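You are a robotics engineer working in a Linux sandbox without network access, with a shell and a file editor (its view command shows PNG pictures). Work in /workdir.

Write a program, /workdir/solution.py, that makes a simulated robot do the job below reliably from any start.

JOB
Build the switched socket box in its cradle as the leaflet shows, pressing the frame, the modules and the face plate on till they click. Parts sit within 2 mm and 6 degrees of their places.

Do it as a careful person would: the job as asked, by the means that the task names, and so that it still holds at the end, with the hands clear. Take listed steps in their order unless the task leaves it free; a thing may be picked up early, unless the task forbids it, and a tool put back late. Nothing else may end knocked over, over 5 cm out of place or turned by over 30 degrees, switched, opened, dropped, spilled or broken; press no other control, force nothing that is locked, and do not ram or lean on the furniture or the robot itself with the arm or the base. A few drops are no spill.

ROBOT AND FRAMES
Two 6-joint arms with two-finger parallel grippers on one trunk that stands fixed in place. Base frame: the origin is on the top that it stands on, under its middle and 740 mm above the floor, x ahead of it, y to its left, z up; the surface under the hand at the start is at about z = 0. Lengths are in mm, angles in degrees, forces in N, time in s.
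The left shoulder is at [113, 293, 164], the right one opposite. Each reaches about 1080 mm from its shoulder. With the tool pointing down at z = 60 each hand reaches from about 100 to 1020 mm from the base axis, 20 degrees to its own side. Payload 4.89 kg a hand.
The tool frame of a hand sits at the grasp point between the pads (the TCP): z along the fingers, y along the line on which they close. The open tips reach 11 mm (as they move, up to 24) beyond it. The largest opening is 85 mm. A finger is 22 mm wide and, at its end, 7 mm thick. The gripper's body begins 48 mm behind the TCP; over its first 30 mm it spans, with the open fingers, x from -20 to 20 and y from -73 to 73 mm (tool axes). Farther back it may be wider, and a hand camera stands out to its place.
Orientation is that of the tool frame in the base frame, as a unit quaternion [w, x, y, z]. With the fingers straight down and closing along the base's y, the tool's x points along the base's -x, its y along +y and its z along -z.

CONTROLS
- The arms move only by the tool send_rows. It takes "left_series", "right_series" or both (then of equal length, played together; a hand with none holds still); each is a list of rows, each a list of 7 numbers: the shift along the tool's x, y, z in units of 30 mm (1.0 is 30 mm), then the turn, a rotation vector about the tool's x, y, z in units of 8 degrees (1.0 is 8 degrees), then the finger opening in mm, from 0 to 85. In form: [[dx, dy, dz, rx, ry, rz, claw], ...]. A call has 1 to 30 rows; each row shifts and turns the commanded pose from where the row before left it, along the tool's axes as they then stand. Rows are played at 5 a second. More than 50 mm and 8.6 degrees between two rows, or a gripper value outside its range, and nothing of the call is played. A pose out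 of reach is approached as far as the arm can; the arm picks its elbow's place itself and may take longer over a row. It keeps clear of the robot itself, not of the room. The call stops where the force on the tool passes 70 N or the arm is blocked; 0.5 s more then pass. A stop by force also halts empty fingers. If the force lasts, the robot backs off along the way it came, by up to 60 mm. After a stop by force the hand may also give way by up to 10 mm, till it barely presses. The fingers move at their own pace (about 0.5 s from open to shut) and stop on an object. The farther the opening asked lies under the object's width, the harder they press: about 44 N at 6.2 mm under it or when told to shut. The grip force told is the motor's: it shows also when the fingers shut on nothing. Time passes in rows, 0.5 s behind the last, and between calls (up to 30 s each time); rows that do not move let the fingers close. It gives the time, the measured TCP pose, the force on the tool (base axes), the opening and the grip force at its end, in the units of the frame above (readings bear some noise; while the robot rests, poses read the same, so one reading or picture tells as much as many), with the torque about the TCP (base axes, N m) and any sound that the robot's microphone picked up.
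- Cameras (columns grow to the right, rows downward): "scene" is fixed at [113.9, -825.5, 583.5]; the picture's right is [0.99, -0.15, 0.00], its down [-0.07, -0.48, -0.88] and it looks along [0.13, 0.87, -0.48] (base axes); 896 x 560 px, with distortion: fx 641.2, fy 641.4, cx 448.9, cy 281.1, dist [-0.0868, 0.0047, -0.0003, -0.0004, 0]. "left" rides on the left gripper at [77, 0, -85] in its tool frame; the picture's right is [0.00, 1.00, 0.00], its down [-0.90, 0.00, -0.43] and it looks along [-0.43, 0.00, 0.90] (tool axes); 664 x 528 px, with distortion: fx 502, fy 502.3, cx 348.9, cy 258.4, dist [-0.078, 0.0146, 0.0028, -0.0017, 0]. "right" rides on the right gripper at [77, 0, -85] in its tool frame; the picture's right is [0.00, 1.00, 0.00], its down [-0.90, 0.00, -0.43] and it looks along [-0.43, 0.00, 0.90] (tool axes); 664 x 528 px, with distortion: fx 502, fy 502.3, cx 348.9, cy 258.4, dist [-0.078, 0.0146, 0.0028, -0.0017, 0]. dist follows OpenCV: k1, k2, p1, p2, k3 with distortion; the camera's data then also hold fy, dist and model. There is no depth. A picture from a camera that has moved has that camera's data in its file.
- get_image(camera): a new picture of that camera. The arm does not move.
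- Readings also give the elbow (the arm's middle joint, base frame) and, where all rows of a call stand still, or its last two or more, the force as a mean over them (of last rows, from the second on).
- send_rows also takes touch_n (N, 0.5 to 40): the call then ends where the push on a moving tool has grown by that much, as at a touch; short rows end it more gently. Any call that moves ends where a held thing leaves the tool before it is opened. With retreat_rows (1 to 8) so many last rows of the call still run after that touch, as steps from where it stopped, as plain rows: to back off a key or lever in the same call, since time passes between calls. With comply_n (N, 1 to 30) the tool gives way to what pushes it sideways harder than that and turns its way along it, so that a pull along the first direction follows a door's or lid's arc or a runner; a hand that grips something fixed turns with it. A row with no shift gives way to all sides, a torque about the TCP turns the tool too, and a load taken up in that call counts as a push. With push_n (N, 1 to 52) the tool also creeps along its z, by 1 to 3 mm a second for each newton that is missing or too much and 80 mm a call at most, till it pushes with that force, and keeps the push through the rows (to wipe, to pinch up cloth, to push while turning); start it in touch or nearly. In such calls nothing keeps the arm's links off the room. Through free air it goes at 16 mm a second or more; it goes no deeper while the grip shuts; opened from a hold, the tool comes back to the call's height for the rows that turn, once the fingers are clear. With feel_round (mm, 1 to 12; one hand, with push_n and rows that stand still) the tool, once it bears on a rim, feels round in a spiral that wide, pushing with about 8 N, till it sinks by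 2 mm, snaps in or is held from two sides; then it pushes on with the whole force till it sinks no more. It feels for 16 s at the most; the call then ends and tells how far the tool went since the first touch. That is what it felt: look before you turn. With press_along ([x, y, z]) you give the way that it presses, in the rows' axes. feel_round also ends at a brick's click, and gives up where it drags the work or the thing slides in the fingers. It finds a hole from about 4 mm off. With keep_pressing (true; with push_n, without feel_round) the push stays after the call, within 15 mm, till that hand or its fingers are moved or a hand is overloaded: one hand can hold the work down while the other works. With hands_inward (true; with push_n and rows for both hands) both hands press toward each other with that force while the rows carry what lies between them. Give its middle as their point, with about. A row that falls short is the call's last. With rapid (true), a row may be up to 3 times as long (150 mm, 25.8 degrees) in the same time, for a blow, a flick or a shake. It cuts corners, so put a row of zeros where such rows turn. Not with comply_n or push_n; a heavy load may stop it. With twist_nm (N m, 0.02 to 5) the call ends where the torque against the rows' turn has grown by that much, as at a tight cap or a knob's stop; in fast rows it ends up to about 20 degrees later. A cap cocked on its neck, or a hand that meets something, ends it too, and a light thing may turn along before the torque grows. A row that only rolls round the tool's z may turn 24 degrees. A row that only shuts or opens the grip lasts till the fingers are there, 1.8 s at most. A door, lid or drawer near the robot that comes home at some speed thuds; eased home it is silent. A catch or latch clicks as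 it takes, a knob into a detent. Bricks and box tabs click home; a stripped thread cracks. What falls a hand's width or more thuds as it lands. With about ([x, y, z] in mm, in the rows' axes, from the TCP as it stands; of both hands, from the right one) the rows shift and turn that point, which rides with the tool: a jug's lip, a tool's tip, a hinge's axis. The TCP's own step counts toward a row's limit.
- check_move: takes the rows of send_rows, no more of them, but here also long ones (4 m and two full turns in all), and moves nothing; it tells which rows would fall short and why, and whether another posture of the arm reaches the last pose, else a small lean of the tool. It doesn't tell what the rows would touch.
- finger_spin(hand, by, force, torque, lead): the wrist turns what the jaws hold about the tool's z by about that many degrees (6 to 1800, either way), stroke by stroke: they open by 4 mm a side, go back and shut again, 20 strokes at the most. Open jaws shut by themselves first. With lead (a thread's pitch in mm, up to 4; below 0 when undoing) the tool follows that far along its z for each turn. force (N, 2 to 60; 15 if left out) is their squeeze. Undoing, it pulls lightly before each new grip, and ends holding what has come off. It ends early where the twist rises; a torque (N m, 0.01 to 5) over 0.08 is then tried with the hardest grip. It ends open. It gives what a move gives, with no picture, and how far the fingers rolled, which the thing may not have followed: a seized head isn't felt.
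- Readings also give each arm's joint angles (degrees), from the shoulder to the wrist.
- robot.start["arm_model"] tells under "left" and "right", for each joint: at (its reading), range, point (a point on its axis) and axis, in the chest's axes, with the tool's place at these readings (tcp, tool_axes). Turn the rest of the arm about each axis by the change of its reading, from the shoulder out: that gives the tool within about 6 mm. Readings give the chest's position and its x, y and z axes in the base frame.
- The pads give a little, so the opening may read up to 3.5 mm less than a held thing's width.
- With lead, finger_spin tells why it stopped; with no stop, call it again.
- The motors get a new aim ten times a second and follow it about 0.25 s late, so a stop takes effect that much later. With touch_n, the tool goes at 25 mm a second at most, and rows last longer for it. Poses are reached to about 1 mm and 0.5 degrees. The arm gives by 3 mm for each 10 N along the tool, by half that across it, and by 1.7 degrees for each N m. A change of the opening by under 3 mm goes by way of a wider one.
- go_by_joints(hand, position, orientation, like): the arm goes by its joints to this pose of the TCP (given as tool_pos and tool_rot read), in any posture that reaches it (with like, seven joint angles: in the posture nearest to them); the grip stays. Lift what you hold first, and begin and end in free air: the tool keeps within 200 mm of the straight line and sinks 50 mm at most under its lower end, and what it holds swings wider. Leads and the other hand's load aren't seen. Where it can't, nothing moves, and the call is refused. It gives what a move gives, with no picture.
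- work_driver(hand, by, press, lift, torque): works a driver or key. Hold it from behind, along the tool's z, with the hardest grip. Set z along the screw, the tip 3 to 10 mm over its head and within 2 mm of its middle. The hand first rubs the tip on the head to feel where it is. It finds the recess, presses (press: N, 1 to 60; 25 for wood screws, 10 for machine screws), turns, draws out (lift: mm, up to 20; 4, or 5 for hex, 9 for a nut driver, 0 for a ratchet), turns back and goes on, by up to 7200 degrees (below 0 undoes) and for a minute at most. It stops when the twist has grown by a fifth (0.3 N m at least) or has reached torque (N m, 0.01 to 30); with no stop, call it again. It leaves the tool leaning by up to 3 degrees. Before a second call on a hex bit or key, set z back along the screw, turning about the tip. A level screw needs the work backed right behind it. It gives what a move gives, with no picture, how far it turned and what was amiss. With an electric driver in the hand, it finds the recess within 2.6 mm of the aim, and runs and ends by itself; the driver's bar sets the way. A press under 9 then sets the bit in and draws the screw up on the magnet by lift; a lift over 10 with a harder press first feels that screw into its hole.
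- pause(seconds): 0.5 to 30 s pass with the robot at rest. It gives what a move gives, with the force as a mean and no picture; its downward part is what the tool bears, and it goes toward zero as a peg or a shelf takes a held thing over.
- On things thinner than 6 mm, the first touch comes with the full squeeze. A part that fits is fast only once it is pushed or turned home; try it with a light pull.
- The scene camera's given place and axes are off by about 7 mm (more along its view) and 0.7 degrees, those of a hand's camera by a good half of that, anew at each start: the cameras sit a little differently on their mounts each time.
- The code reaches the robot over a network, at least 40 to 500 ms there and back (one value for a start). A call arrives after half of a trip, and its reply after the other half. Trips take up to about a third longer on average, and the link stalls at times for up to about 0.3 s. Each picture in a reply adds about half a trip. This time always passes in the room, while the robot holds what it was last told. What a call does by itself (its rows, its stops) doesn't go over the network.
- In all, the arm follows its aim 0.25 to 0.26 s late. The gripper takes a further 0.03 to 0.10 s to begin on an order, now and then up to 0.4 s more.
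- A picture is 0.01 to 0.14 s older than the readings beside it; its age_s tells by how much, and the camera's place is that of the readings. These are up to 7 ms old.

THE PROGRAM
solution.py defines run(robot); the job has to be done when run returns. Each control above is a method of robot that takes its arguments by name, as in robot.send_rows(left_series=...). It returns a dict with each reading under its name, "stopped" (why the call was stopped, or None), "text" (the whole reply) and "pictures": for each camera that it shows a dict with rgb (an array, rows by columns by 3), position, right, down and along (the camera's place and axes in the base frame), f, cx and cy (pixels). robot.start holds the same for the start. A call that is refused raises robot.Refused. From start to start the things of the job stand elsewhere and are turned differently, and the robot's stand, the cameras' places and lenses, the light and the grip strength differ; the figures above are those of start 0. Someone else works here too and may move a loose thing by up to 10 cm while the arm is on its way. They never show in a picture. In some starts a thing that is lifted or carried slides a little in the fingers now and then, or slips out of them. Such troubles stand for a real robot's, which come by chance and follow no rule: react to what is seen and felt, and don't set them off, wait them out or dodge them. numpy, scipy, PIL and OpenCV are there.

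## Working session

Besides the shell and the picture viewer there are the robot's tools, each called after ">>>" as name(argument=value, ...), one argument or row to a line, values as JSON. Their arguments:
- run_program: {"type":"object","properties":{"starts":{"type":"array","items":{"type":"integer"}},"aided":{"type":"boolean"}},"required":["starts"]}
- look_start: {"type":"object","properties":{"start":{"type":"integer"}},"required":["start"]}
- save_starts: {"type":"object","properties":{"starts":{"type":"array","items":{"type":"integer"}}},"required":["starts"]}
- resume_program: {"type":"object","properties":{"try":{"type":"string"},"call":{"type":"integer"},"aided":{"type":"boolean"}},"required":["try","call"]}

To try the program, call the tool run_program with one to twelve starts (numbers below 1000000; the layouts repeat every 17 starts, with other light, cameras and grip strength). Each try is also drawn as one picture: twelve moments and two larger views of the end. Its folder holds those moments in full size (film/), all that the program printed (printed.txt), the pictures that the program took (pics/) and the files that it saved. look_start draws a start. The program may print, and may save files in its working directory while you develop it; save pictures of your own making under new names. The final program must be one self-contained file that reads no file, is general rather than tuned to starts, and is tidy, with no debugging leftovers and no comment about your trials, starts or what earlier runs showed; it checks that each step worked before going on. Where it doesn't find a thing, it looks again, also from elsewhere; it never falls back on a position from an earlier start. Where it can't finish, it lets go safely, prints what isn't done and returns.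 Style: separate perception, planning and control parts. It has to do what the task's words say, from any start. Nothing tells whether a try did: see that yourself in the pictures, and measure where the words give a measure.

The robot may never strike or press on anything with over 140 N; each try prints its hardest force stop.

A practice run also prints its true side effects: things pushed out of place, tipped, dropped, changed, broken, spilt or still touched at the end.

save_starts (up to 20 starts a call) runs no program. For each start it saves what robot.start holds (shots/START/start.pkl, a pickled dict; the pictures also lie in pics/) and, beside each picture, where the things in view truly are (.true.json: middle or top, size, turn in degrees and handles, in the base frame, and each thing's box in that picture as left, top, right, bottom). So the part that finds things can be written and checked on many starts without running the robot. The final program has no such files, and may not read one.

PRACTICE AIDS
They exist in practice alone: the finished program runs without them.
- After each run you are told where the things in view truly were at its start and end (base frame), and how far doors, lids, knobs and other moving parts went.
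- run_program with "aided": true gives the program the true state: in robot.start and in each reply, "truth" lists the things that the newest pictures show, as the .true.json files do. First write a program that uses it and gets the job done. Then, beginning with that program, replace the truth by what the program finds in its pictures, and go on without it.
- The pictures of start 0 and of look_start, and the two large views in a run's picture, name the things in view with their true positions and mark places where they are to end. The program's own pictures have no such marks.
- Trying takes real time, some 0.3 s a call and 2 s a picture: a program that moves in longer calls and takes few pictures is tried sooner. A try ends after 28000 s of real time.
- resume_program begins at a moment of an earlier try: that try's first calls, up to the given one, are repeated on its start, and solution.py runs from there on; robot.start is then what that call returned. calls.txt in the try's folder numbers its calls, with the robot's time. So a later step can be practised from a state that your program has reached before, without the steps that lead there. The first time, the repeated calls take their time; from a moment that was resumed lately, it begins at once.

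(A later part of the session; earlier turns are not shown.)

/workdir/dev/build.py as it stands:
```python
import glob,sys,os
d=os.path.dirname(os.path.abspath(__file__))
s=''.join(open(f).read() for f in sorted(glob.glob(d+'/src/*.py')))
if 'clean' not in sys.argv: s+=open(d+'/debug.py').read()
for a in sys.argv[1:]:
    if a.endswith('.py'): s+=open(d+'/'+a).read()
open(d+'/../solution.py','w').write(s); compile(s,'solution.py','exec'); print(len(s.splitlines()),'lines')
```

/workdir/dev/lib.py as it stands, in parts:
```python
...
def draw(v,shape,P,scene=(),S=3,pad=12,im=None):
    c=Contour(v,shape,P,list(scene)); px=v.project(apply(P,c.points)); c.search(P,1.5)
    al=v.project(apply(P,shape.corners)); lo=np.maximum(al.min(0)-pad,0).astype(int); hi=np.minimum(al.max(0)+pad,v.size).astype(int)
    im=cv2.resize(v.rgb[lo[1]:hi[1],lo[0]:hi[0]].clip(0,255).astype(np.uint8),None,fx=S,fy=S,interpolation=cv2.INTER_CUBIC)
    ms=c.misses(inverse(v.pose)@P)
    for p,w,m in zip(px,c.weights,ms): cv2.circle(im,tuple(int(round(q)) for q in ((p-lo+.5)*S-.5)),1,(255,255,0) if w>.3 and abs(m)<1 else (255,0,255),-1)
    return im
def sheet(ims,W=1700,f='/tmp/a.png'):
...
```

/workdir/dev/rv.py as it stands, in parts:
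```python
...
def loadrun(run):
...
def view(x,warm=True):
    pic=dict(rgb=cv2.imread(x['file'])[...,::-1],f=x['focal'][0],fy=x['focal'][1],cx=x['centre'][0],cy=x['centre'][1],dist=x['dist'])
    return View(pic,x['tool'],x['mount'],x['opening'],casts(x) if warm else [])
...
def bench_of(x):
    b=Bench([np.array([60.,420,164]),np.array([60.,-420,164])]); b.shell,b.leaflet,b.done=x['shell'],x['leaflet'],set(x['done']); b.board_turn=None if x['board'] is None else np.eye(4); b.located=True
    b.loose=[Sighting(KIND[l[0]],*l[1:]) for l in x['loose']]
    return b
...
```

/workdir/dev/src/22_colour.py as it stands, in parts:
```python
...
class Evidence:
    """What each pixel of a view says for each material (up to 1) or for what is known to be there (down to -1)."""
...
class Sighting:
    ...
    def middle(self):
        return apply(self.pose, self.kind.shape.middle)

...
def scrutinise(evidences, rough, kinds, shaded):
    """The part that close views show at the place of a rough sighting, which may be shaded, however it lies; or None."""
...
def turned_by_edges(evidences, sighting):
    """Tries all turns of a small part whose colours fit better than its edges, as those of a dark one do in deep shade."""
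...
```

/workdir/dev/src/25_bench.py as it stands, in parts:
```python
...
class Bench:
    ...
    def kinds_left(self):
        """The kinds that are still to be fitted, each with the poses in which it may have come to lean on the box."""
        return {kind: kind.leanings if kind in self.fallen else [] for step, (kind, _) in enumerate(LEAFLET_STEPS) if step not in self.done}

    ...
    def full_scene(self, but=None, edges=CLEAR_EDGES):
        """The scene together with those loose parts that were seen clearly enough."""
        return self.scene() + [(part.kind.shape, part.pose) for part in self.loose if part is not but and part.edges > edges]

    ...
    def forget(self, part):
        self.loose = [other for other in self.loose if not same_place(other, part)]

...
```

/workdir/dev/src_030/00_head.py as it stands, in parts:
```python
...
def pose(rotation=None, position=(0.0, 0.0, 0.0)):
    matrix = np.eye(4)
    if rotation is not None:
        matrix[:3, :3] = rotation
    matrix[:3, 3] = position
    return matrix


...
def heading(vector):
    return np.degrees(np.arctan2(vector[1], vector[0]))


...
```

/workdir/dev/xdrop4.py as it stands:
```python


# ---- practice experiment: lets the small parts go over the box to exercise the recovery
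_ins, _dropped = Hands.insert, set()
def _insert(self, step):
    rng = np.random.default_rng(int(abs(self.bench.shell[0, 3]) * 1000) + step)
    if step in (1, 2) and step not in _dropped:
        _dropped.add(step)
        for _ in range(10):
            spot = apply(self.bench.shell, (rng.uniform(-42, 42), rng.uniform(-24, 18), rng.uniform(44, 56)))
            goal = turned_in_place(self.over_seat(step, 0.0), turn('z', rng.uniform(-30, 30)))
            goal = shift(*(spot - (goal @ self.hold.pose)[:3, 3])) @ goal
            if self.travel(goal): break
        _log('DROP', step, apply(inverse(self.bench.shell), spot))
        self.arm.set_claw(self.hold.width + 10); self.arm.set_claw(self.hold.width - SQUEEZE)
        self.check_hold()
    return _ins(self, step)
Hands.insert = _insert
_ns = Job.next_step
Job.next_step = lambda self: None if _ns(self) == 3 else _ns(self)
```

```bash
cd /workdir/dev; sed -e 's/(rng.uniform(-42, 42), rng.uniform(-24, 18), rng.uniform(44, 56))/(rng.uniform(-16, 16), rng.choice((7.5, 9.0, -3.5, -5.0, -6.0)), rng.uniform(40, 46))/' -e 's/rng.uniform(-30, 30)/rng.uniform(-6, 6)/' xdrop4.py > xdrop5.py; python3 build.py xdrop5.py; rm -rf /workdir/runs/030*/pics
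```

```text
2494 lines
```

>>> run_program(
  starts=[511,512,513,514,515,516,517,520],
  aided=true,
)

```text
start 511: the program ran to its end; ended at 913 s after 516 calls; force stops 0; side effects: none; picture: runs/035_start511/film.png
truly, at the start (base frame, mm): green terminal block middle [281.0, 332.0, 8.0], turned -19.0 degrees; black cord entry middle [159.0, 228.0, 4.0], turned 95.0 degrees; black cord entry middle [289.0, -41.0, 18.0], turned -141.0 degrees; grey mounting frame middle [305.0, 215.0, 23.0], turned -90.0 degrees; outlet module middle [379.0, 73.0, 23.0], turned 68.0 degrees; red switch module middle [384.0, -294.0, 15.0], turned 93.0 degrees; red switch module middle [194.0, -322.0, 15.0], turned -151.0 degrees; outlet module middle [368.0, -36.0, 23.0], turned -177.0 degrees; face plate middle [343.0, -173.0, 17.0], turned -68.0 degrees; socket leaflet middle [537.0, -38.0, 133.0], turned -90.0 degrees; blue lead plug middle [493.0, -430.0, 8.0], turned 179.0 degrees; blue connector middle [490.0, -470.0, 7.0], turned 180.0 degrees; green lead plug middle [473.0, -510.0, 8.0], turned 180.0 degrees; blue lead middle [337.0, -450.0, 3.0]; socket work board middle [280.0, 25.0, 10.0], turned -90.0 degrees; green connector middle [470.0, -550.0, 7.0], turned 169.0 degrees
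truly, at the end (base frame, mm): green terminal block middle [239.0, 23.0, 20.0], turned -90.0 degrees; black cord entry middle [208.0, 52.0, 30.0], turned -90.0 degrees; black cord entry middle [208.0, -4.0, 30.0], turned -90.0 degrees; grey mounting frame middle [306.0, 215.0, 23.0], turned -90.0 degrees; outlet module middle [381.0, 73.0, 23.0], turned 68.0 degrees; red switch module middle [384.0, -294.0, 15.0], turned 93.0 degrees; red switch module middle [194.0, -322.0, 15.0], turned -151.0 degrees; outlet module middle [370.0, -36.0, 23.0], turned -177.0 degrees; face plate middle [345.0, -173.0, 17.0], turned -68.0 degrees; socket back shell middle [236.0, 24.0, 27.0], turned -90.0 degrees; socket work board middle [282.0, 24.0, 10.0], turned -90.0 degrees; socket leaflet middle [537.0, -38.0, 133.0], turned -90.0 degrees
Setback: the cord entry no longer lies where it was seen.
Setback: the cord entry has slipped out of the fingers.
Setback: the cord entry is not in its place.
Setback: the cord entry has slipped out of the fingers.
Setback: the cord entry is not in its place.
Not fitted: frame, switch, switch, outlet, outlet, face plate.

start 512: the program ran to its end; ended at 613 s after 404 calls; force stops 0; side effects: none; picture: runs/035_start512/film.png
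truly, at the start (base frame, mm): green terminal block middle [365.0, 289.0, 8.0], turned 4.0 degrees; black cord entry middle [368.0, -154.0, 18.0], turned -170.0 degrees; black cord entry middle [189.0, 169.0, 9.0], turned -126.0 degrees; grey mounting frame middle [355.0, 165.0, 23.0], turned -90.0 degrees; outlet module middle [141.0, -261.0, 14.0], turned 39.0 degrees; red switch module middle [263.0, -399.0, 15.0], turned -63.0 degrees; red switch module middle [195.0, 37.0, 15.0], turned 8.0 degrees; outlet module middle [410.0, -72.0, 23.0], turned 23.0 degrees; face plate middle [355.0, -287.0, 17.0], turned -90.0 degrees; red connector middle [540.0, 430.0, 7.0], turned -179.0 degrees; socket leaflet middle [606.0, 36.0, 133.0], turned -86.0 degrees; red lead plug middle [543.0, 470.0, 8.0], turned -178.0 degrees; yellow connector middle [520.0, 505.0, 7.0], turned 172.0 degrees; yellow lead plug middle [523.0, 545.0, 8.0], turned 180.0 degrees; socket work board middle [330.0, -25.0, 10.0], turned -90.0 degrees; socket back shell middle [285.0, -25.0, 27.0], turned -90.0 degrees
truly, at the end (base frame, mm): green terminal block middle [288.0, -25.0, 20.0], turned 90.0 degrees; black cord entry middle [257.0, 4.0, 30.0], turned 90.0 degrees; black cord entry middle [257.0, -53.0, 30.0], turned -90.0 degrees; grey mounting frame middle [355.0, 165.0, 23.0], turned -90.0 degrees; outlet module middle [141.0, -261.0, 14.0], turned 39.0 degrees; red switch module middle [263.0, -399.0, 15.0], turned -63.0 degrees; red switch module middle [195.0, 37.0, 15.0], turned 8.0 degrees; outlet module middle [410.0, -72.0, 23.0], turned 23.0 degrees; face plate middle [355.0, -287.0, 17.0], turned -90.0 degrees; socket back shell middle [286.0, -24.0, 27.0], turned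 -90.0 degrees; socket work board middle [330.0, -25.0, 10.0], turned -90.0 degrees
Setback: the cord entry has slipped out of the fingers.
Setback: the cord entry is not in its place.
Setback: the cord entry has slipped out of the fingers.
Setback: the cord entry is not in its place.
Setback: the cord entry has slipped out of the fingers.
Setback: the cord entry is not in its place.
Setback: the cord entry has slipped out of the fingers.
Setback: the cord entry is not in its place.
Setback: the cord entry has slipped out of the fingers.
Setback: the cord entry is not in its place.
Not fitted: frame, switch, switch, outlet, outlet, face plate.

start 513: the program ran to its end; ended at 2266 s after 975 calls; force stops 0; side effects: none; picture: runs/035_start513/film.png
truly, at the start (base frame, mm): green terminal block middle [191.0, -159.0, 8.0], turned 47.0 degrees; black cord entry middle [359.0, -37.0, 18.0], turned -82.0 degrees; black cord entry middle [191.0, 94.0, 9.0], turned -73.0 degrees; grey mounting frame middle [355.0, 115.0, 23.0], turned -90.0 degrees; outlet module middle [207.0, -320.0, 14.0], turned 5.0 degrees; red switch module middle [423.0, -50.0, 24.0], turned 121.0 degrees; red switch module middle [325.0, -169.0, 24.0], turned -163.0 degrees; outlet module middle [432.0, -161.0, 23.0], turned 48.0 degrees; face plate middle [415.0, -262.0, 17.0], turned 92.0 degrees; socket leaflet middle [595.0, -42.0, 133.0], turned -89.0 degrees; blue lead middle [387.0, -550.0, 3.0]; green lead plug middle [523.0, -610.0, 8.0], turned 180.0 degrees; blue lead plug middle [543.0, -530.0, 8.0], turned 179.0 degrees; blue connector middle [540.0, -570.0, 7.0], turned 180.0 degrees; green lead middle [367.0, -630.0, 3.0]; socket work board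 middle [330.0, -75.0, 10.0], turned -90.0 degrees
truly, at the end (base frame, mm): green terminal block middle [287.0, -75.0, 20.0], turned 90.0 degrees; black cord entry middle [256.0, -46.0, 30.0], turned -90.0 degrees; black cord entry middle [256.0, -103.0, 30.0], turned 90.0 degrees; grey mounting frame middle [355.0, 115.0, 23.0], turned -90.0 degrees; outlet module middle [207.0, -320.0, 14.0], turned 5.0 degrees; red switch module middle [424.0, -50.0, 24.0], turned 122.0 degrees; red switch module middle [325.0, -169.0, 24.0], turned -163.0 degrees; outlet module middle [432.0, -161.0, 23.0], turned 48.0 degrees; face plate middle [415.0, -262.0, 17.0], turned 92.0 degrees; socket back shell middle [285.0, -75.0, 27.0], turned -90.0 degrees; socket work board middle [330.0, -75.0, 10.0], turned -90.0 degrees; socket leaflet middle [595.0, -42.0, 133.0], turned -89.0 degrees
Setback: the cord entry has slipped out of the fingers.
Setback: the cord entry is not in its place.
Setback: the cord entry does not come to stand upright.
Setback: the cord entry has slipped out of the fingers.
Setback: the cord entry is not in its place.
Setback: the cord entry does not lie as it was seen.
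Setback: the cord entry does not come to stand upright.
Setback: the cord entry does not lie as it was seen.
Setback: the cord entry does not come to stand upright.
Setback: the cord entry does not come to stand upright.
Setback: the cord entry does not come to stand upright.
Not fitted: frame, switch, switch, outlet, outlet, face plate.

start 514: the program ran to its end; ended at 1169 s after 503 calls; force stops 0; side effects: none; picture: runs/035_start514/film.png
truly, at the start (base frame, mm): green terminal block middle [131.0, -157.0, 8.0], turned -93.0 degrees; black cord entry middle [308.0, 348.0, 9.0], turned 134.0 degrees; black cord entry middle [187.0, -45.0, 9.0], turned -67.0 degrees; grey mounting frame middle [355.0, 215.0, 23.0], turned -90.0 degrees; outlet module middle [119.0, 90.0, 14.0], turned 27.0 degrees; red switch module middle [468.0, 52.0, 10.0], turned -52.0 degrees; red switch module middle [426.0, 9.0, 24.0], turned 178.0 degrees; outlet module middle [360.0, 55.0, 23.0], turned -74.0 degrees; face plate middle [383.0, -136.0, 17.0], turned 45.0 degrees; blue lead plug middle [543.0, -430.0, 8.0], turned 179.0 degrees; blue connector middle [540.0, -470.0, 7.0], turned 180.0 degrees; green lead plug middle [523.0, -510.0, 8.0], turned 180.0 degrees; socket leaflet middle [605.0, 7.0, 133.0], turned -90.0 degrees; green connector middle [520.0, -550.0, 7.0], turned 169.0 degrees; blue lead middle [387.0, -450.0, 3.0]; black lead plug middle [583.0, -615.0, 8.0], turned 180.0 degrees
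truly, at the end (base frame, mm): green terminal block middle [280.0, 24.0, 20.0], turned -91.0 degrees; black cord entry middle [251.0, 53.0, 30.0], turned 89.0 degrees; black cord entry middle [297.0, 34.0, 21.0], turned -91.0 degrees; grey mounting frame middle [352.0, 214.0, 23.0], turned -91.0 degrees; outlet module middle [119.0, 90.0, 14.0], turned 27.0 degrees; red switch module middle [468.0, 52.0, 10.0], turned -52.0 degrees; red switch module middle [420.0, 8.0, 24.0], turned 177.0 degrees; outlet module middle [355.0, 54.0, 23.0], turned -75.0 degrees; face plate middle [376.0, -137.0, 17.0], turned 44.0 degrees; socket back shell middle [279.0, 25.0, 27.0], turned -91.0 degrees; socket work board middle [324.0, 25.0, 10.0], turned -91.0 degrees
Setback: the cord entry has slipped out of the fingers.
Setback: the cord entry is not in its place.
Setback: the cord entry has slipped out of the fingers.
Setback: the cord entry is not in its place.
Setback: the cord entry has slipped out of the fingers.
Setback: the cord entry is not in its place.
Setback: there is no way to take hold of the cord entry.
Setback: there is no way to take hold of the cord entry.
Setback: there is no way to take hold of the cord entry.
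Setback: the cord entry no longer lies where it was seen.
Setback: the fingers met something at the cord entry.
Setback: there is no way to take hold of the cord entry.
Setback: there is no way to take hold of the cord entry.
Setback: there is no way to take hold of the cord entry.
Setback: there is no way to take hold of the cord entry.
Setback: the cord entry no longer lies where it was seen.
Not fitted: cord entry, frame, switch, switch, outlet, outlet, face plate.

start 515: the program ran to its end; ended at 973 s after 519 calls; force stops 0; side effects: none; picture: runs/035_start515/film.png
truly, at the start (base frame, mm): green terminal block middle [344.0, 123.0, 17.0], turned 76.0 degrees; black cord entry middle [393.0, 9.0, 18.0], turned -67.0 degrees; black cord entry middle [164.0, 76.0, 9.0], turned 119.0 degrees; grey mounting frame middle [355.0, 265.0, 23.0], turned -90.0 degrees; outlet module middle [206.0, -114.0, 14.0], turned 45.0 degrees; red switch module middle [332.0, -110.0, 24.0], turned -19.0 degrees; red switch module middle [394.0, 149.0, 24.0], turned -173.0 degrees; outlet module middle [145.0, -73.0, 14.0], turned -11.0 degrees; face plate middle [211.0, -297.0, 8.0], turned -123.0 degrees; socket leaflet middle [602.0, 17.0, 133.0], turned -89.0 degrees; blue lead plug middle [543.0, -380.0, 8.0], turned 179.0 degrees; red connector middle [540.0, 530.0, 7.0], turned -179.0 degrees; blue connector middle [540.0, -420.0, 7.0], turned 180.0 degrees; socket work board middle [330.0, 75.0, 10.0], turned -90.0 degrees; blue lead middle [387.0, -400.0, 3.0]; socket back shell middle [285.0, 75.0, 27.0], turned -90.0 degrees
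truly, at the end (base frame, mm): green terminal block middle [287.0, 74.0, 20.0], turned 90.0 degrees; black cord entry middle [257.0, 47.0, 30.0], turned 90.0 degrees; black cord entry middle [256.0, 103.0, 30.0], turned -90.0 degrees; grey mounting frame middle [355.0, 265.0, 23.0], turned -90.0 degrees; outlet module middle [206.0, -114.0, 14.0], turned 45.0 degrees; red switch module middle [332.0, -110.0, 24.0], turned -19.0 degrees; red switch module middle [394.0, 149.0, 24.0], turned -173.0 degrees; outlet module middle [145.0, -73.0, 14.0], turned -11.0 degrees; face plate middle [211.0, -297.0, 8.0], turned -123.0 degrees; socket back shell middle [285.0, 75.0, 27.0], turned -90.0 degrees; socket work board middle [330.0, 75.0, 10.0], turned -90.0 degrees
Setback: the cord entry has slipped out of the fingers.
Setback: the cord entry is not in its place.
Setback: the cord entry does not come to stand upright.
Setback: the cord entry has slipped out of the fingers.
Setback: the cord entry is not in its place.
Setback: the fingers did not close on the cord entry.
Setback: the cord entry does not come to stand upright.
Not fitted: frame, switch, switch, outlet, outlet, face plate.

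start 516: the program ran to its end; ended at 1097 s after 587 calls; force stops 0; side effects: none; picture: runs/035_start516/film.png
truly, at the start (base frame, mm): green terminal block middle [412.0, 64.0, 17.0], turned -35.0 degrees; black cord entry middle [389.0, -225.0, 18.0], turned 46.0 degrees; black cord entry middle [337.0, -205.0, 18.0], turned 179.0 degrees; grey mounting frame middle [355.0, 65.0, 23.0], turned -90.0 degrees; outlet module middle [278.0, 22.0, 23.0], turned 17.0 degrees; red switch module middle [144.0, -339.0, 15.0], turned -144.0 degrees; red switch module middle [466.0, -234.0, 10.0], turned 159.0 degrees; outlet module middle [202.0, -307.0, 14.0], turned -87.0 degrees; face plate middle [380.0, -419.0, 15.0], turned 73.0 degrees; socket leaflet middle [593.0, -59.0, 133.0], turned -92.0 degrees; socket work board middle [330.0, -125.0, 10.0], turned -90.0 degrees; blue lead middle [387.0, -600.0, 3.0]; socket back shell middle [285.0, -125.0, 27.0], turned -90.0 degrees; blue lead plug middle [543.0, -580.0, 8.0], turned 179.0 degrees; blue connector middle [540.0, -620.0, 7.0], turned 180.0 degrees; green lead plug middle [523.0, -660.0, 8.0], turned 180.0 degrees
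truly, at the end (base frame, mm): green terminal block middle [287.0, -125.0, 20.0], turned -89.0 degrees; black cord entry middle [256.0, -97.0, 30.0], turned 89.0 degrees; black cord entry middle [256.0, -154.0, 30.0], turned -90.0 degrees; grey mounting frame middle [355.0, 65.0, 23.0], turned -90.0 degrees; outlet module middle [278.0, 22.0, 23.0], turned 17.0 degrees; red switch module middle [144.0, -339.0, 15.0], turned -144.0 degrees; red switch module middle [466.0, -234.0, 10.0], turned 159.0 degrees; outlet module middle [202.0, -307.0, 14.0], turned -87.0 degrees; face plate middle [457.0, -475.0, 8.0], turned 96.0 degrees; socket back shell middle [285.0, -125.0, 27.0], turned -90.0 degrees; socket work board middle [330.0, -125.0, 10.0], turned -90.0 degrees; socket leaflet middle [593.0, -59.0, 133.0], turned -92.0 degrees
Setback: the cord entry has slipped out of the fingers.
Setback: the cord entry is not in its place.
Setback: no cord entry is to be found.
Setback: the cord entry does not lie as it was seen.
Setback: the cord entry has slipped out of the fingers.
Setback: the cord entry is not in its place.
Not fitted: frame, switch, switch, outlet, outlet, face plate.

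start 517: the program ran to its end; ended at 1815 s after 780 calls; force stops 0; side effects: none; picture: runs/035_start517/film.png
truly, at the start (base frame, mm): green terminal block middle [207.0, 17.0, 8.0], turned -79.0 degrees; black cord entry middle [125.0, 213.0, 9.0], turned 101.0 degrees; black cord entry middle [152.0, 172.0, 9.0], turned -133.0 degrees; grey mounting frame middle [355.0, 265.0, 23.0], turned -90.0 degrees; outlet module middle [425.0, -134.0, 23.0], turned -179.0 degrees; red switch module middle [304.0, -201.0, 24.0], turned 166.0 degrees; red switch module middle [431.0, -25.0, 24.0], turned 179.0 degrees; outlet module middle [132.0, -103.0, 14.0], turned 139.0 degrees; face plate middle [410.0, 66.0, 17.0], turned -34.0 degrees; socket leaflet middle [609.0, 86.0, 133.0], turned -92.0 degrees; red connector middle [540.0, 530.0, 7.0], turned -179.0 degrees; blue lead plug middle [543.0, -380.0, 8.0], turned 179.0 degrees; red lead plug middle [543.0, 570.0, 8.0], turned -178.0 degrees; blue connector middle [540.0, -420.0, 7.0], turned 180.0 degrees; blue lead middle [387.0, -400.0, 3.0]; green lead plug middle [523.0, -460.0, 8.0], turned 180.0 degrees
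truly, at the end (base frame, mm): green terminal block middle [287.0, 72.0, 20.0], turned -90.0 degrees; black cord entry middle [256.0, 99.0, 30.0], turned 90.0 degrees; black cord entry middle [256.0, 43.0, 30.0], turned 89.0 degrees; grey mounting frame middle [355.0, 262.0, 23.0], turned -90.0 degrees; outlet module middle [425.0, -137.0, 23.0], turned -179.0 degrees; red switch module middle [305.0, -205.0, 24.0], turned 166.0 degrees; red switch module middle [431.0, -28.0, 24.0], turned 179.0 degrees; outlet module middle [132.0, -103.0, 14.0], turned 139.0 degrees; face plate middle [410.0, 63.0, 17.0], turned -33.0 degrees; socket back shell middle [285.0, 72.0, 27.0], turned -90.0 degrees; socket work board middle [330.0, 71.0, 10.0], turned -90.0 degrees; socket leaflet middle [609.0, 86.0, 133.0], turned -92.0 degrees; folded blue t-shirt middle [107.0, -670.0, 31.0], turned -89.0 degrees
Setback: the cord entry has slipped out of the fingers.
Setback: the cord entry is not in its place.
Setback: the cord entry does not lie as it was seen.
Setback: the cord entry does not lie as it was seen.
Setback: the cord entry does not lie as it was seen.
Setback: the cord entry does not lie as it was seen.
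Setback: the cord entry does not come to stand upright.
Setback: the cord entry does not lie as it was seen.
Setback: the cord entry does not come to stand upright.
Setback: the cord entry has slipped out of the fingers.
Setback: the cord entry is not in its place.
Not fitted: frame, switch, switch, outlet, outlet, face plate.

start 520: the program ran to its end; ended at 961 s after 526 calls; force stops 0; side effects: none; picture: runs/035_start520/film.png
truly, at the start (base frame, mm): green terminal block middle [354.0, 94.0, 7.0], turned -110.0 degrees; black cord entry middle [21.0, -112.0, 9.0], turned 152.0 degrees; grey mounting frame middle [255.0, 165.0, 23.0], turned -90.0 degrees; outlet module middle [1.0, -220.0, 14.0], turned 94.0 degrees; red switch module middle [131.0, 94.0, 24.0], turned -161.0 degrees; red switch module middle [296.0, 19.0, 24.0], turned 170.0 degrees; outlet module middle [327.0, -162.0, 23.0], turned 89.0 degrees; face plate middle [299.0, -243.0, 17.0], turned 28.0 degrees; socket leaflet middle [511.0, -18.0, 133.0], turned -91.0 degrees; blue lead plug middle [443.0, -480.0, 8.0], turned 179.0 degrees; red connector middle [440.0, 430.0, 7.0], turned -179.0 degrees; blue connector middle [440.0, -520.0, 7.0], turned 180.0 degrees; red lead plug middle [443.0, 470.0, 8.0], turned -178.0 degrees; green lead plug middle [423.0, -560.0, 8.0], turned 180.0 degrees; yellow connector middle [420.0, 505.0, 7.0], turned 172.0 degrees; green connector middle [420.0, -600.0, 7.0], turned 169.0 degrees
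truly, at the end (base frame, mm): green terminal block middle [188.0, -24.0, 20.0], turned 90.0 degrees; black cord entry middle [157.0, 4.0, 30.0], turned -89.0 degrees; black cord entry middle [157.0, -52.0, 30.0], turned 90.0 degrees; grey mounting frame middle [255.0, 165.0, 23.0], turned -90.0 degrees; outlet module middle [1.0, -220.0, 14.0], turned 94.0 degrees; red switch module middle [131.0, 94.0, 24.0], turned -161.0 degrees; red switch module middle [296.0, 19.0, 24.0], turned 170.0 degrees; outlet module middle [327.0, -162.0, 23.0], turned 89.0 degrees; face plate middle [299.0, -243.0, 17.0], turned 28.0 degrees; socket back shell middle [186.0, -24.0, 27.0], turned -90.0 degrees; socket work board middle [230.0, -25.0, 10.0], turned -90.0 degrees; socket leaflet middle [511.0, -18.0, 133.0], turned -91.0 degrees
Setback: the fingers met something at the terminal block.
Setback: the fingers met something at the terminal block.
Setback: the fingers met something at the terminal block.
Setback: the cord entry has slipped out of the fingers.
Setback: the cord entry is not in its place.
Setback: the cord entry does not come to stand upright.
Setback: the cord entry has slipped out of the fingers.
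Setback: the cord entry is not in its place.
Not fitted: frame, switch, switch, outlet, outlet, face plate.
```

```bash
cd /workdir/dev; python3 build.py clean; cp -r src src_035; ./L 035_start520 40 150 | grep -v "^ *[0-9]* [0-9]* <" | head -32 | cut -c1-150; echo; ./L 034_start503 40 110 | grep -v "^ *[0-9]* [0-9]* <" | head -22 | cut -c1-150; python3 - <<'E'
from rv import *
R=loadrun('035_start516'); last=None; prev=None
for n,x in R.items():
    for t in x['truth']:
        if 'plate' in t['name']:
            if last is None or np.linalg.norm(np.subtract(t['centre'],last))>2: last=t['centre']; print(prev,'->',n,last,x['tool'][:3,3].round())
            prev=(n,x['tool'][:3,3].round())
E
```

```text
2361 lines
 46 49 sought None
 46 49 leaflet P[415. -16. 0.] h-1.5 board P[184.8 -24.8 9. ] h-89.5
 46 49 fetch 0
 46 49 inspect <term [354. 97. 7.] t90 c0.67 e0.66 s1.0>
 52 61 examined [V49 V52] <term [354. 94. 6.] t176 c0.64 e0.56 s1.0 I>h160.4 T[ 0.4 -0.1 -0.9] yaw-110 tilt90
 52 61 pick <term [354. 94. 6.] t176 c0.64 e0.56 s1.0 I> G(w14 g21 a0 [ 0. -19. -15.] rest[ 0. -1. 0.])
 57 75 part V57 True [<term [354. 94. 6.] t176 c0.56 e0.43 s1.0>] h158.7 T[ 0.3 0.1 -0.9] yaw-110 tilt90
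 59 79 ! row 7 (right) [] [344.4, 72.6, 33.4] [-0.5, 0.6, 0.7] 20.5
 59 79 SETBACK Setback('the fingers met something at the term')
 60 80 fetch 0
 60 80 inspect <term [354. 94. 6.] t176 c0.64 e0.56 s1.0>
 66 87 examined [V63 V66] <term [355. 94. 7.] t90 c0.77 e0.48 s1.0 I>h-55.8 T[ 0.6 -0.1 0.2] yaw-110 tilt90
 66 87 pick <term [355. 94. 7.] t90 c0.77 e0.48 s1.0 I> G(w34 g48 a0 [18. 0. 7.] rest[ 1. -0. -0.])
 70 98 part V70 True [<term [354. 94. 7.] t90 c0.73 e0.46 s1.0>] h-58.4 T[ 0.5 -0.1 0.1] yaw-110 tilt90
 72 101 ! row 7 (right) [] [354.8, 94.9, 30.4] [1.5, 0.8, 0.8] 48.4
 72 101 SETBACK Setback('the fingers met something at the term')
 73 102 fetch 0
 73 102 inspect <term [354. 94. 7.] t90 c0.77 e0.48 s1.0>
 79 107 examined [V76 V79] <term [355. 94. 7.] t90 c0.68 e0.49 s1.0 I>h-57.6 T[ 0.9 -0.2 0. ] yaw-110 tilt90
 79 107 pick <term [355. 94. 7.] t90 c0.68 e0.49 s1.0 I> G(w34 g48 a0 [18. 0. 7.] rest[ 1. -0. -0.])
 82 114 part V82 True [<term [355. 93. 7.] t90 c0.83 e0.53 s1.0>] h-67.4 T[ 1. -0.6 -0.3] yaw-110 tilt90
 84 117 ! row 7 (right) [] [355.2, 93.5, 30.1] [0.0, -0.1, 1.6] 47.9
 84 117 SETBACK Setback('the fingers met something at the term')
 85 118 fetch 0
 85 118 inspect <term [355. 93. 7.] t90 c0.68 e0.49 s1.0>
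 91 123 examined [V88 V91] <term [354. 94. 7.] t91 c0.76 e0.41 s1.0 I>h-51.8 T[ 0.2 -0.4 -0.3] yaw-110 tilt90
 91 123 pick <term [354. 94. 7.] t91 c0.76 e0.41 s1.0 I> G(w34 g41 a0 [19. 0. 5.] rest[ 1. -0. -0.])
 95 136 part V95 True [<term [354. 94. 7.] t90 c0.70 e0.44 s1.0>] h-46.4 T[ 0.3 -0.1 -0.4] yaw-110 tilt90
 100 142 hold V100 q0.48/0.60 in tool [-1.7 -0.2 20.2] pitch80.7 h-30.7 T[-0.5 1. -2.3] yaw-110 tilt90
 100 142 picked True right 34.0
 100 142 lay_down P[ 7.6 -0.1 7.1] z[-1. 0. -0.] h134.5
 103 146 hold V103 q0.55/0.55 in tool [-1.7 -0.2 20.2] pitch80.7 h-111.8 T[-0.6 0.1 -2.3] yaw-130 tilt88

 52 56 sought None
 52 56 leaflet P[412. -19. 0.] h0.0 board P[185. -25. 9.] h-90.2
 52 56 fetch 0
 52 56 inspect <term [355. 93. 7.] t90 c0.66 e0.59 s1.0>
 58 69 examined [V55 V58] <term [354. 93. 8.] t91 c0.56 e0.46 s1.0 I>h128.2 T[-0.2 -0.6 0.6] yaw-110 tilt90
 58 69 pick <term [354. 93. 8.] t91 c0.56 e0.46 s1.0 I> G(w34 g48 a0 [18. 0. 4.] rest[ 1. -0. -0.])
 61 78 part V61 False [<term [354. 94. 8.] t90 c0.45 e0.31 s1.0>] h128.2 T[-0.2 -0.6 0.6] yaw-110 tilt90
 61 78 SETBACK Setback('the term no longer lies where it was seen')
 61 78 fetch 0
 61 78 inspect <term [354. 93. 8.] t91 c0.56 e0.46 s1.0>
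 67 83 examined [V64 V67] <term [355. 94. 7.] t90 c0.77 e0.51 s1.0 I>h-68.2 T[ 1.1 -0.3 -0.5] yaw-110 tilt90
 67 83 pick <term [355. 94. 7.] t90 c0.77 e0.51 s1.0 I> G(w34 g41 a0 [18. 0. 7.] rest[ 1. -0. -0.])
 70 91 part V70 True [<term [354. 94. 7.] t90 c0.64 e0.50 s1.0>] h-75.2 T[ 0.1 -0.1 -0.4] yaw-110 tilt90
 71 93 ! row 7 (right) [] [354.3, 94.3, 30.9] [1.2, 0.9, 0.5] 40.8
 71 93 SETBACK Setback('the fingers met something at the term')
 72 94 fetch 0
 72 94 inspect <term [354. 94. 7.] t90 c0.77 e0.51 s1.0>
 78 99 examined [V75 V78] <term [355. 94. 7.] t90 c0.68 e0.53 s1.0 I>h-57.5 T[ 0.7 -0.3 0.1] yaw-110 tilt90
 78 99 pick <term [355. 94. 7.] t90 c0.68 e0.53 s1.0 I> G(w34 g48 a0 [19. 0. 8.] rest[ 1. -0. -0.])
 81 106 part V81 True [<term [354. 94. 7.] t90 c0.66 e0.43 s1.0>] h-61.9 T[ 0.1 -0.3 0.2] yaw-110 tilt90
 85 112 hold V85 q0.55/0.64 in tool [-2.7 -0.1 19.2] pitch82.7 h-53.5 T[ 0.1 -0.2 0.3] yaw-110 tilt90
 85 112 picked True right 34.1
None -> 8 [380.0, -419.0, 15.0] [408.  -1. 370.]
(268, array([ 350., -371.,  112.])) -> 271 [457.0, -475.0, 8.0] [ 379. -349.  106.]
```

```bash
cd /workdir/dev; cat > q7.py <<'E'
from rv import *
ims=[]
for run,ns in (('035_start520',(49,52)),('035_start520',(63,66)),('035_start520',(88,91)),('034_start503',(55,58))):
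    R=loadrun(run); xs=[R[n] for n in ns]; spot=np.array([354,94,7.])
    b=bench_of(xs[-1]); p=min(b.loose,key=lambda p:np.linalg.norm(p.middle-spot)); b.forget(p)
    ev=[Evidence(view(x),b.full_scene()) for x in xs]
    s=scrutinise(ev,p,b.kinds_left(),False); s2=turned_by_edges(ev,s)
    for q in (s,s2): print(ns,q.middle.round(1),'t%.0f c%.2f e%.2f'%(q.tilt,q.colours,q.edges),'y-axis %.0f'%heading(q.pose[:3,1]),'z-axis %.0f'%heading(q.pose[:3,2]))
    for e in ev: ims.append(draw(e.view,s.kind.shape,s.pose,e.scene,3,20))
sheet(ims,W=1700)
E
python3 q7.py
```

```text
(49, 52) [354.4  93.9   6.1] t176 c0.64 e0.56 y-axis 70 z-axis -20
(49, 52) [354.4  93.9   6.1] t176 c0.64 e0.56 y-axis 70 z-axis -20
(63, 66) [354.6  93.9   7.2] t90 c0.77 e0.48 y-axis -109 z-axis -19
(63, 66) [354.6  93.9   7.2] t90 c0.77 e0.48 y-axis -109 z-axis -19
(88, 91) [354.2  93.6   6.7] t91 c0.76 e0.41 y-axis -110 z-axis -20
(88, 91) [354.2  93.6   6.7] t91 c0.76 e0.41 y-axis -110 z-axis -20
(55, 58) [353.8  93.4   7.6] t91 c0.56 e0.46 y-axis 70 z-axis 160
(55, 58) [353.8  93.4   7.6] t91 c0.56 e0.46 y-axis 70 z-axis 160
```

View /tmp/a.png

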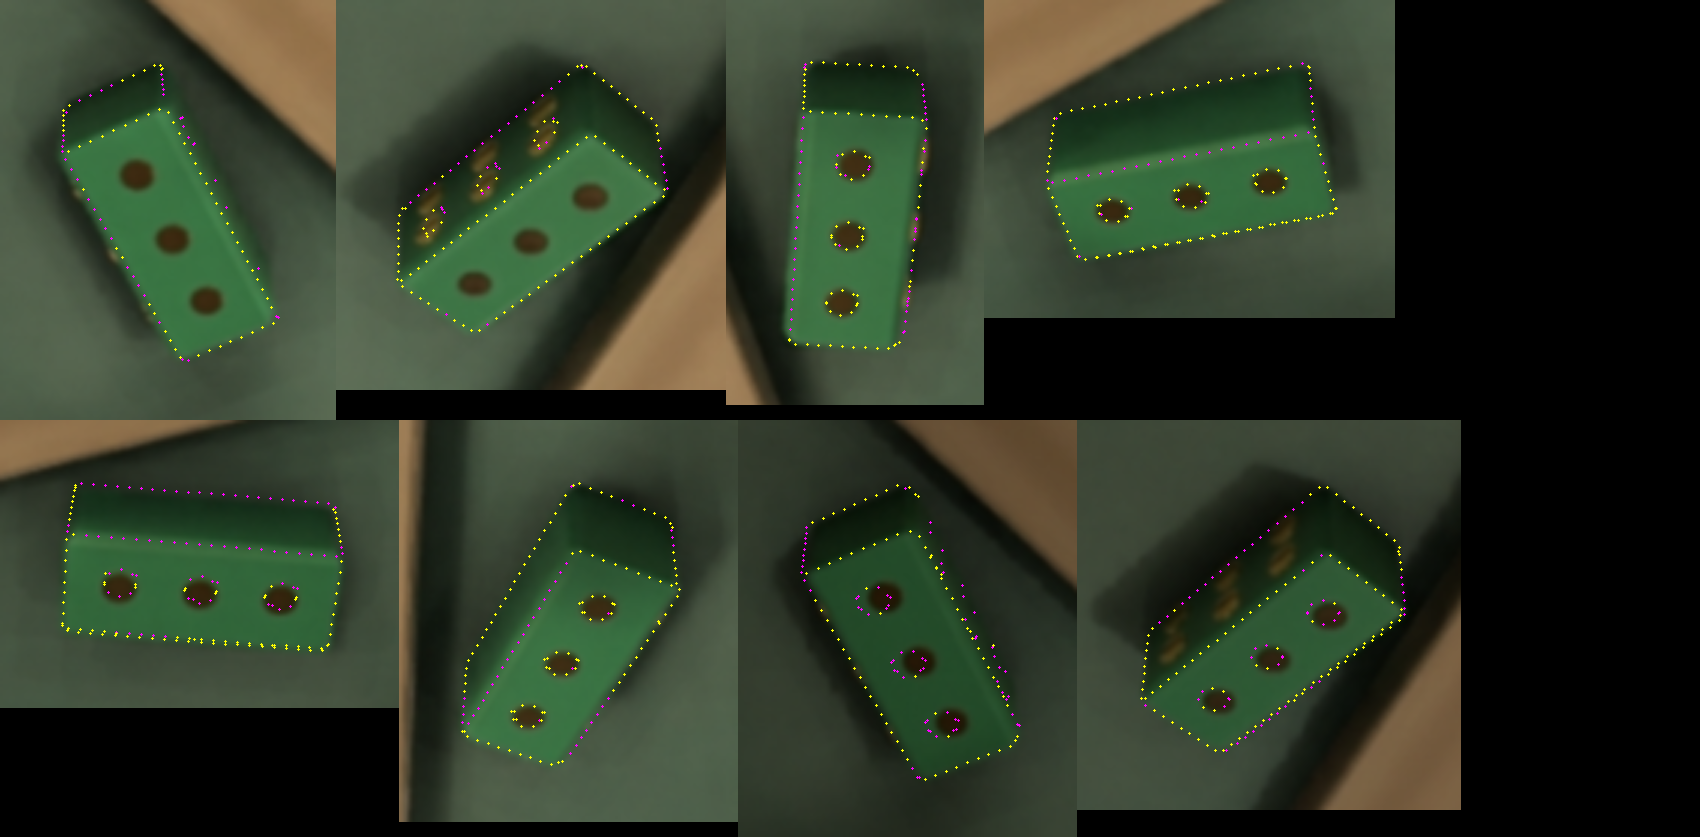

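```bash
cd /workdir/dev; python3 build.py clean; wc -l ../solution.py; python3 -m pyflakes ../solution.py 2>&1 | head; grep -n -i -E "debug|truth|harness|trial|start [0-9]|layout|open\(|imwrite|pickle|TODO|earlier run" ../solution.py | head -30
```

```text
2361 lines
2361 ../solution.py
python3.13: No module named pyflakes
```

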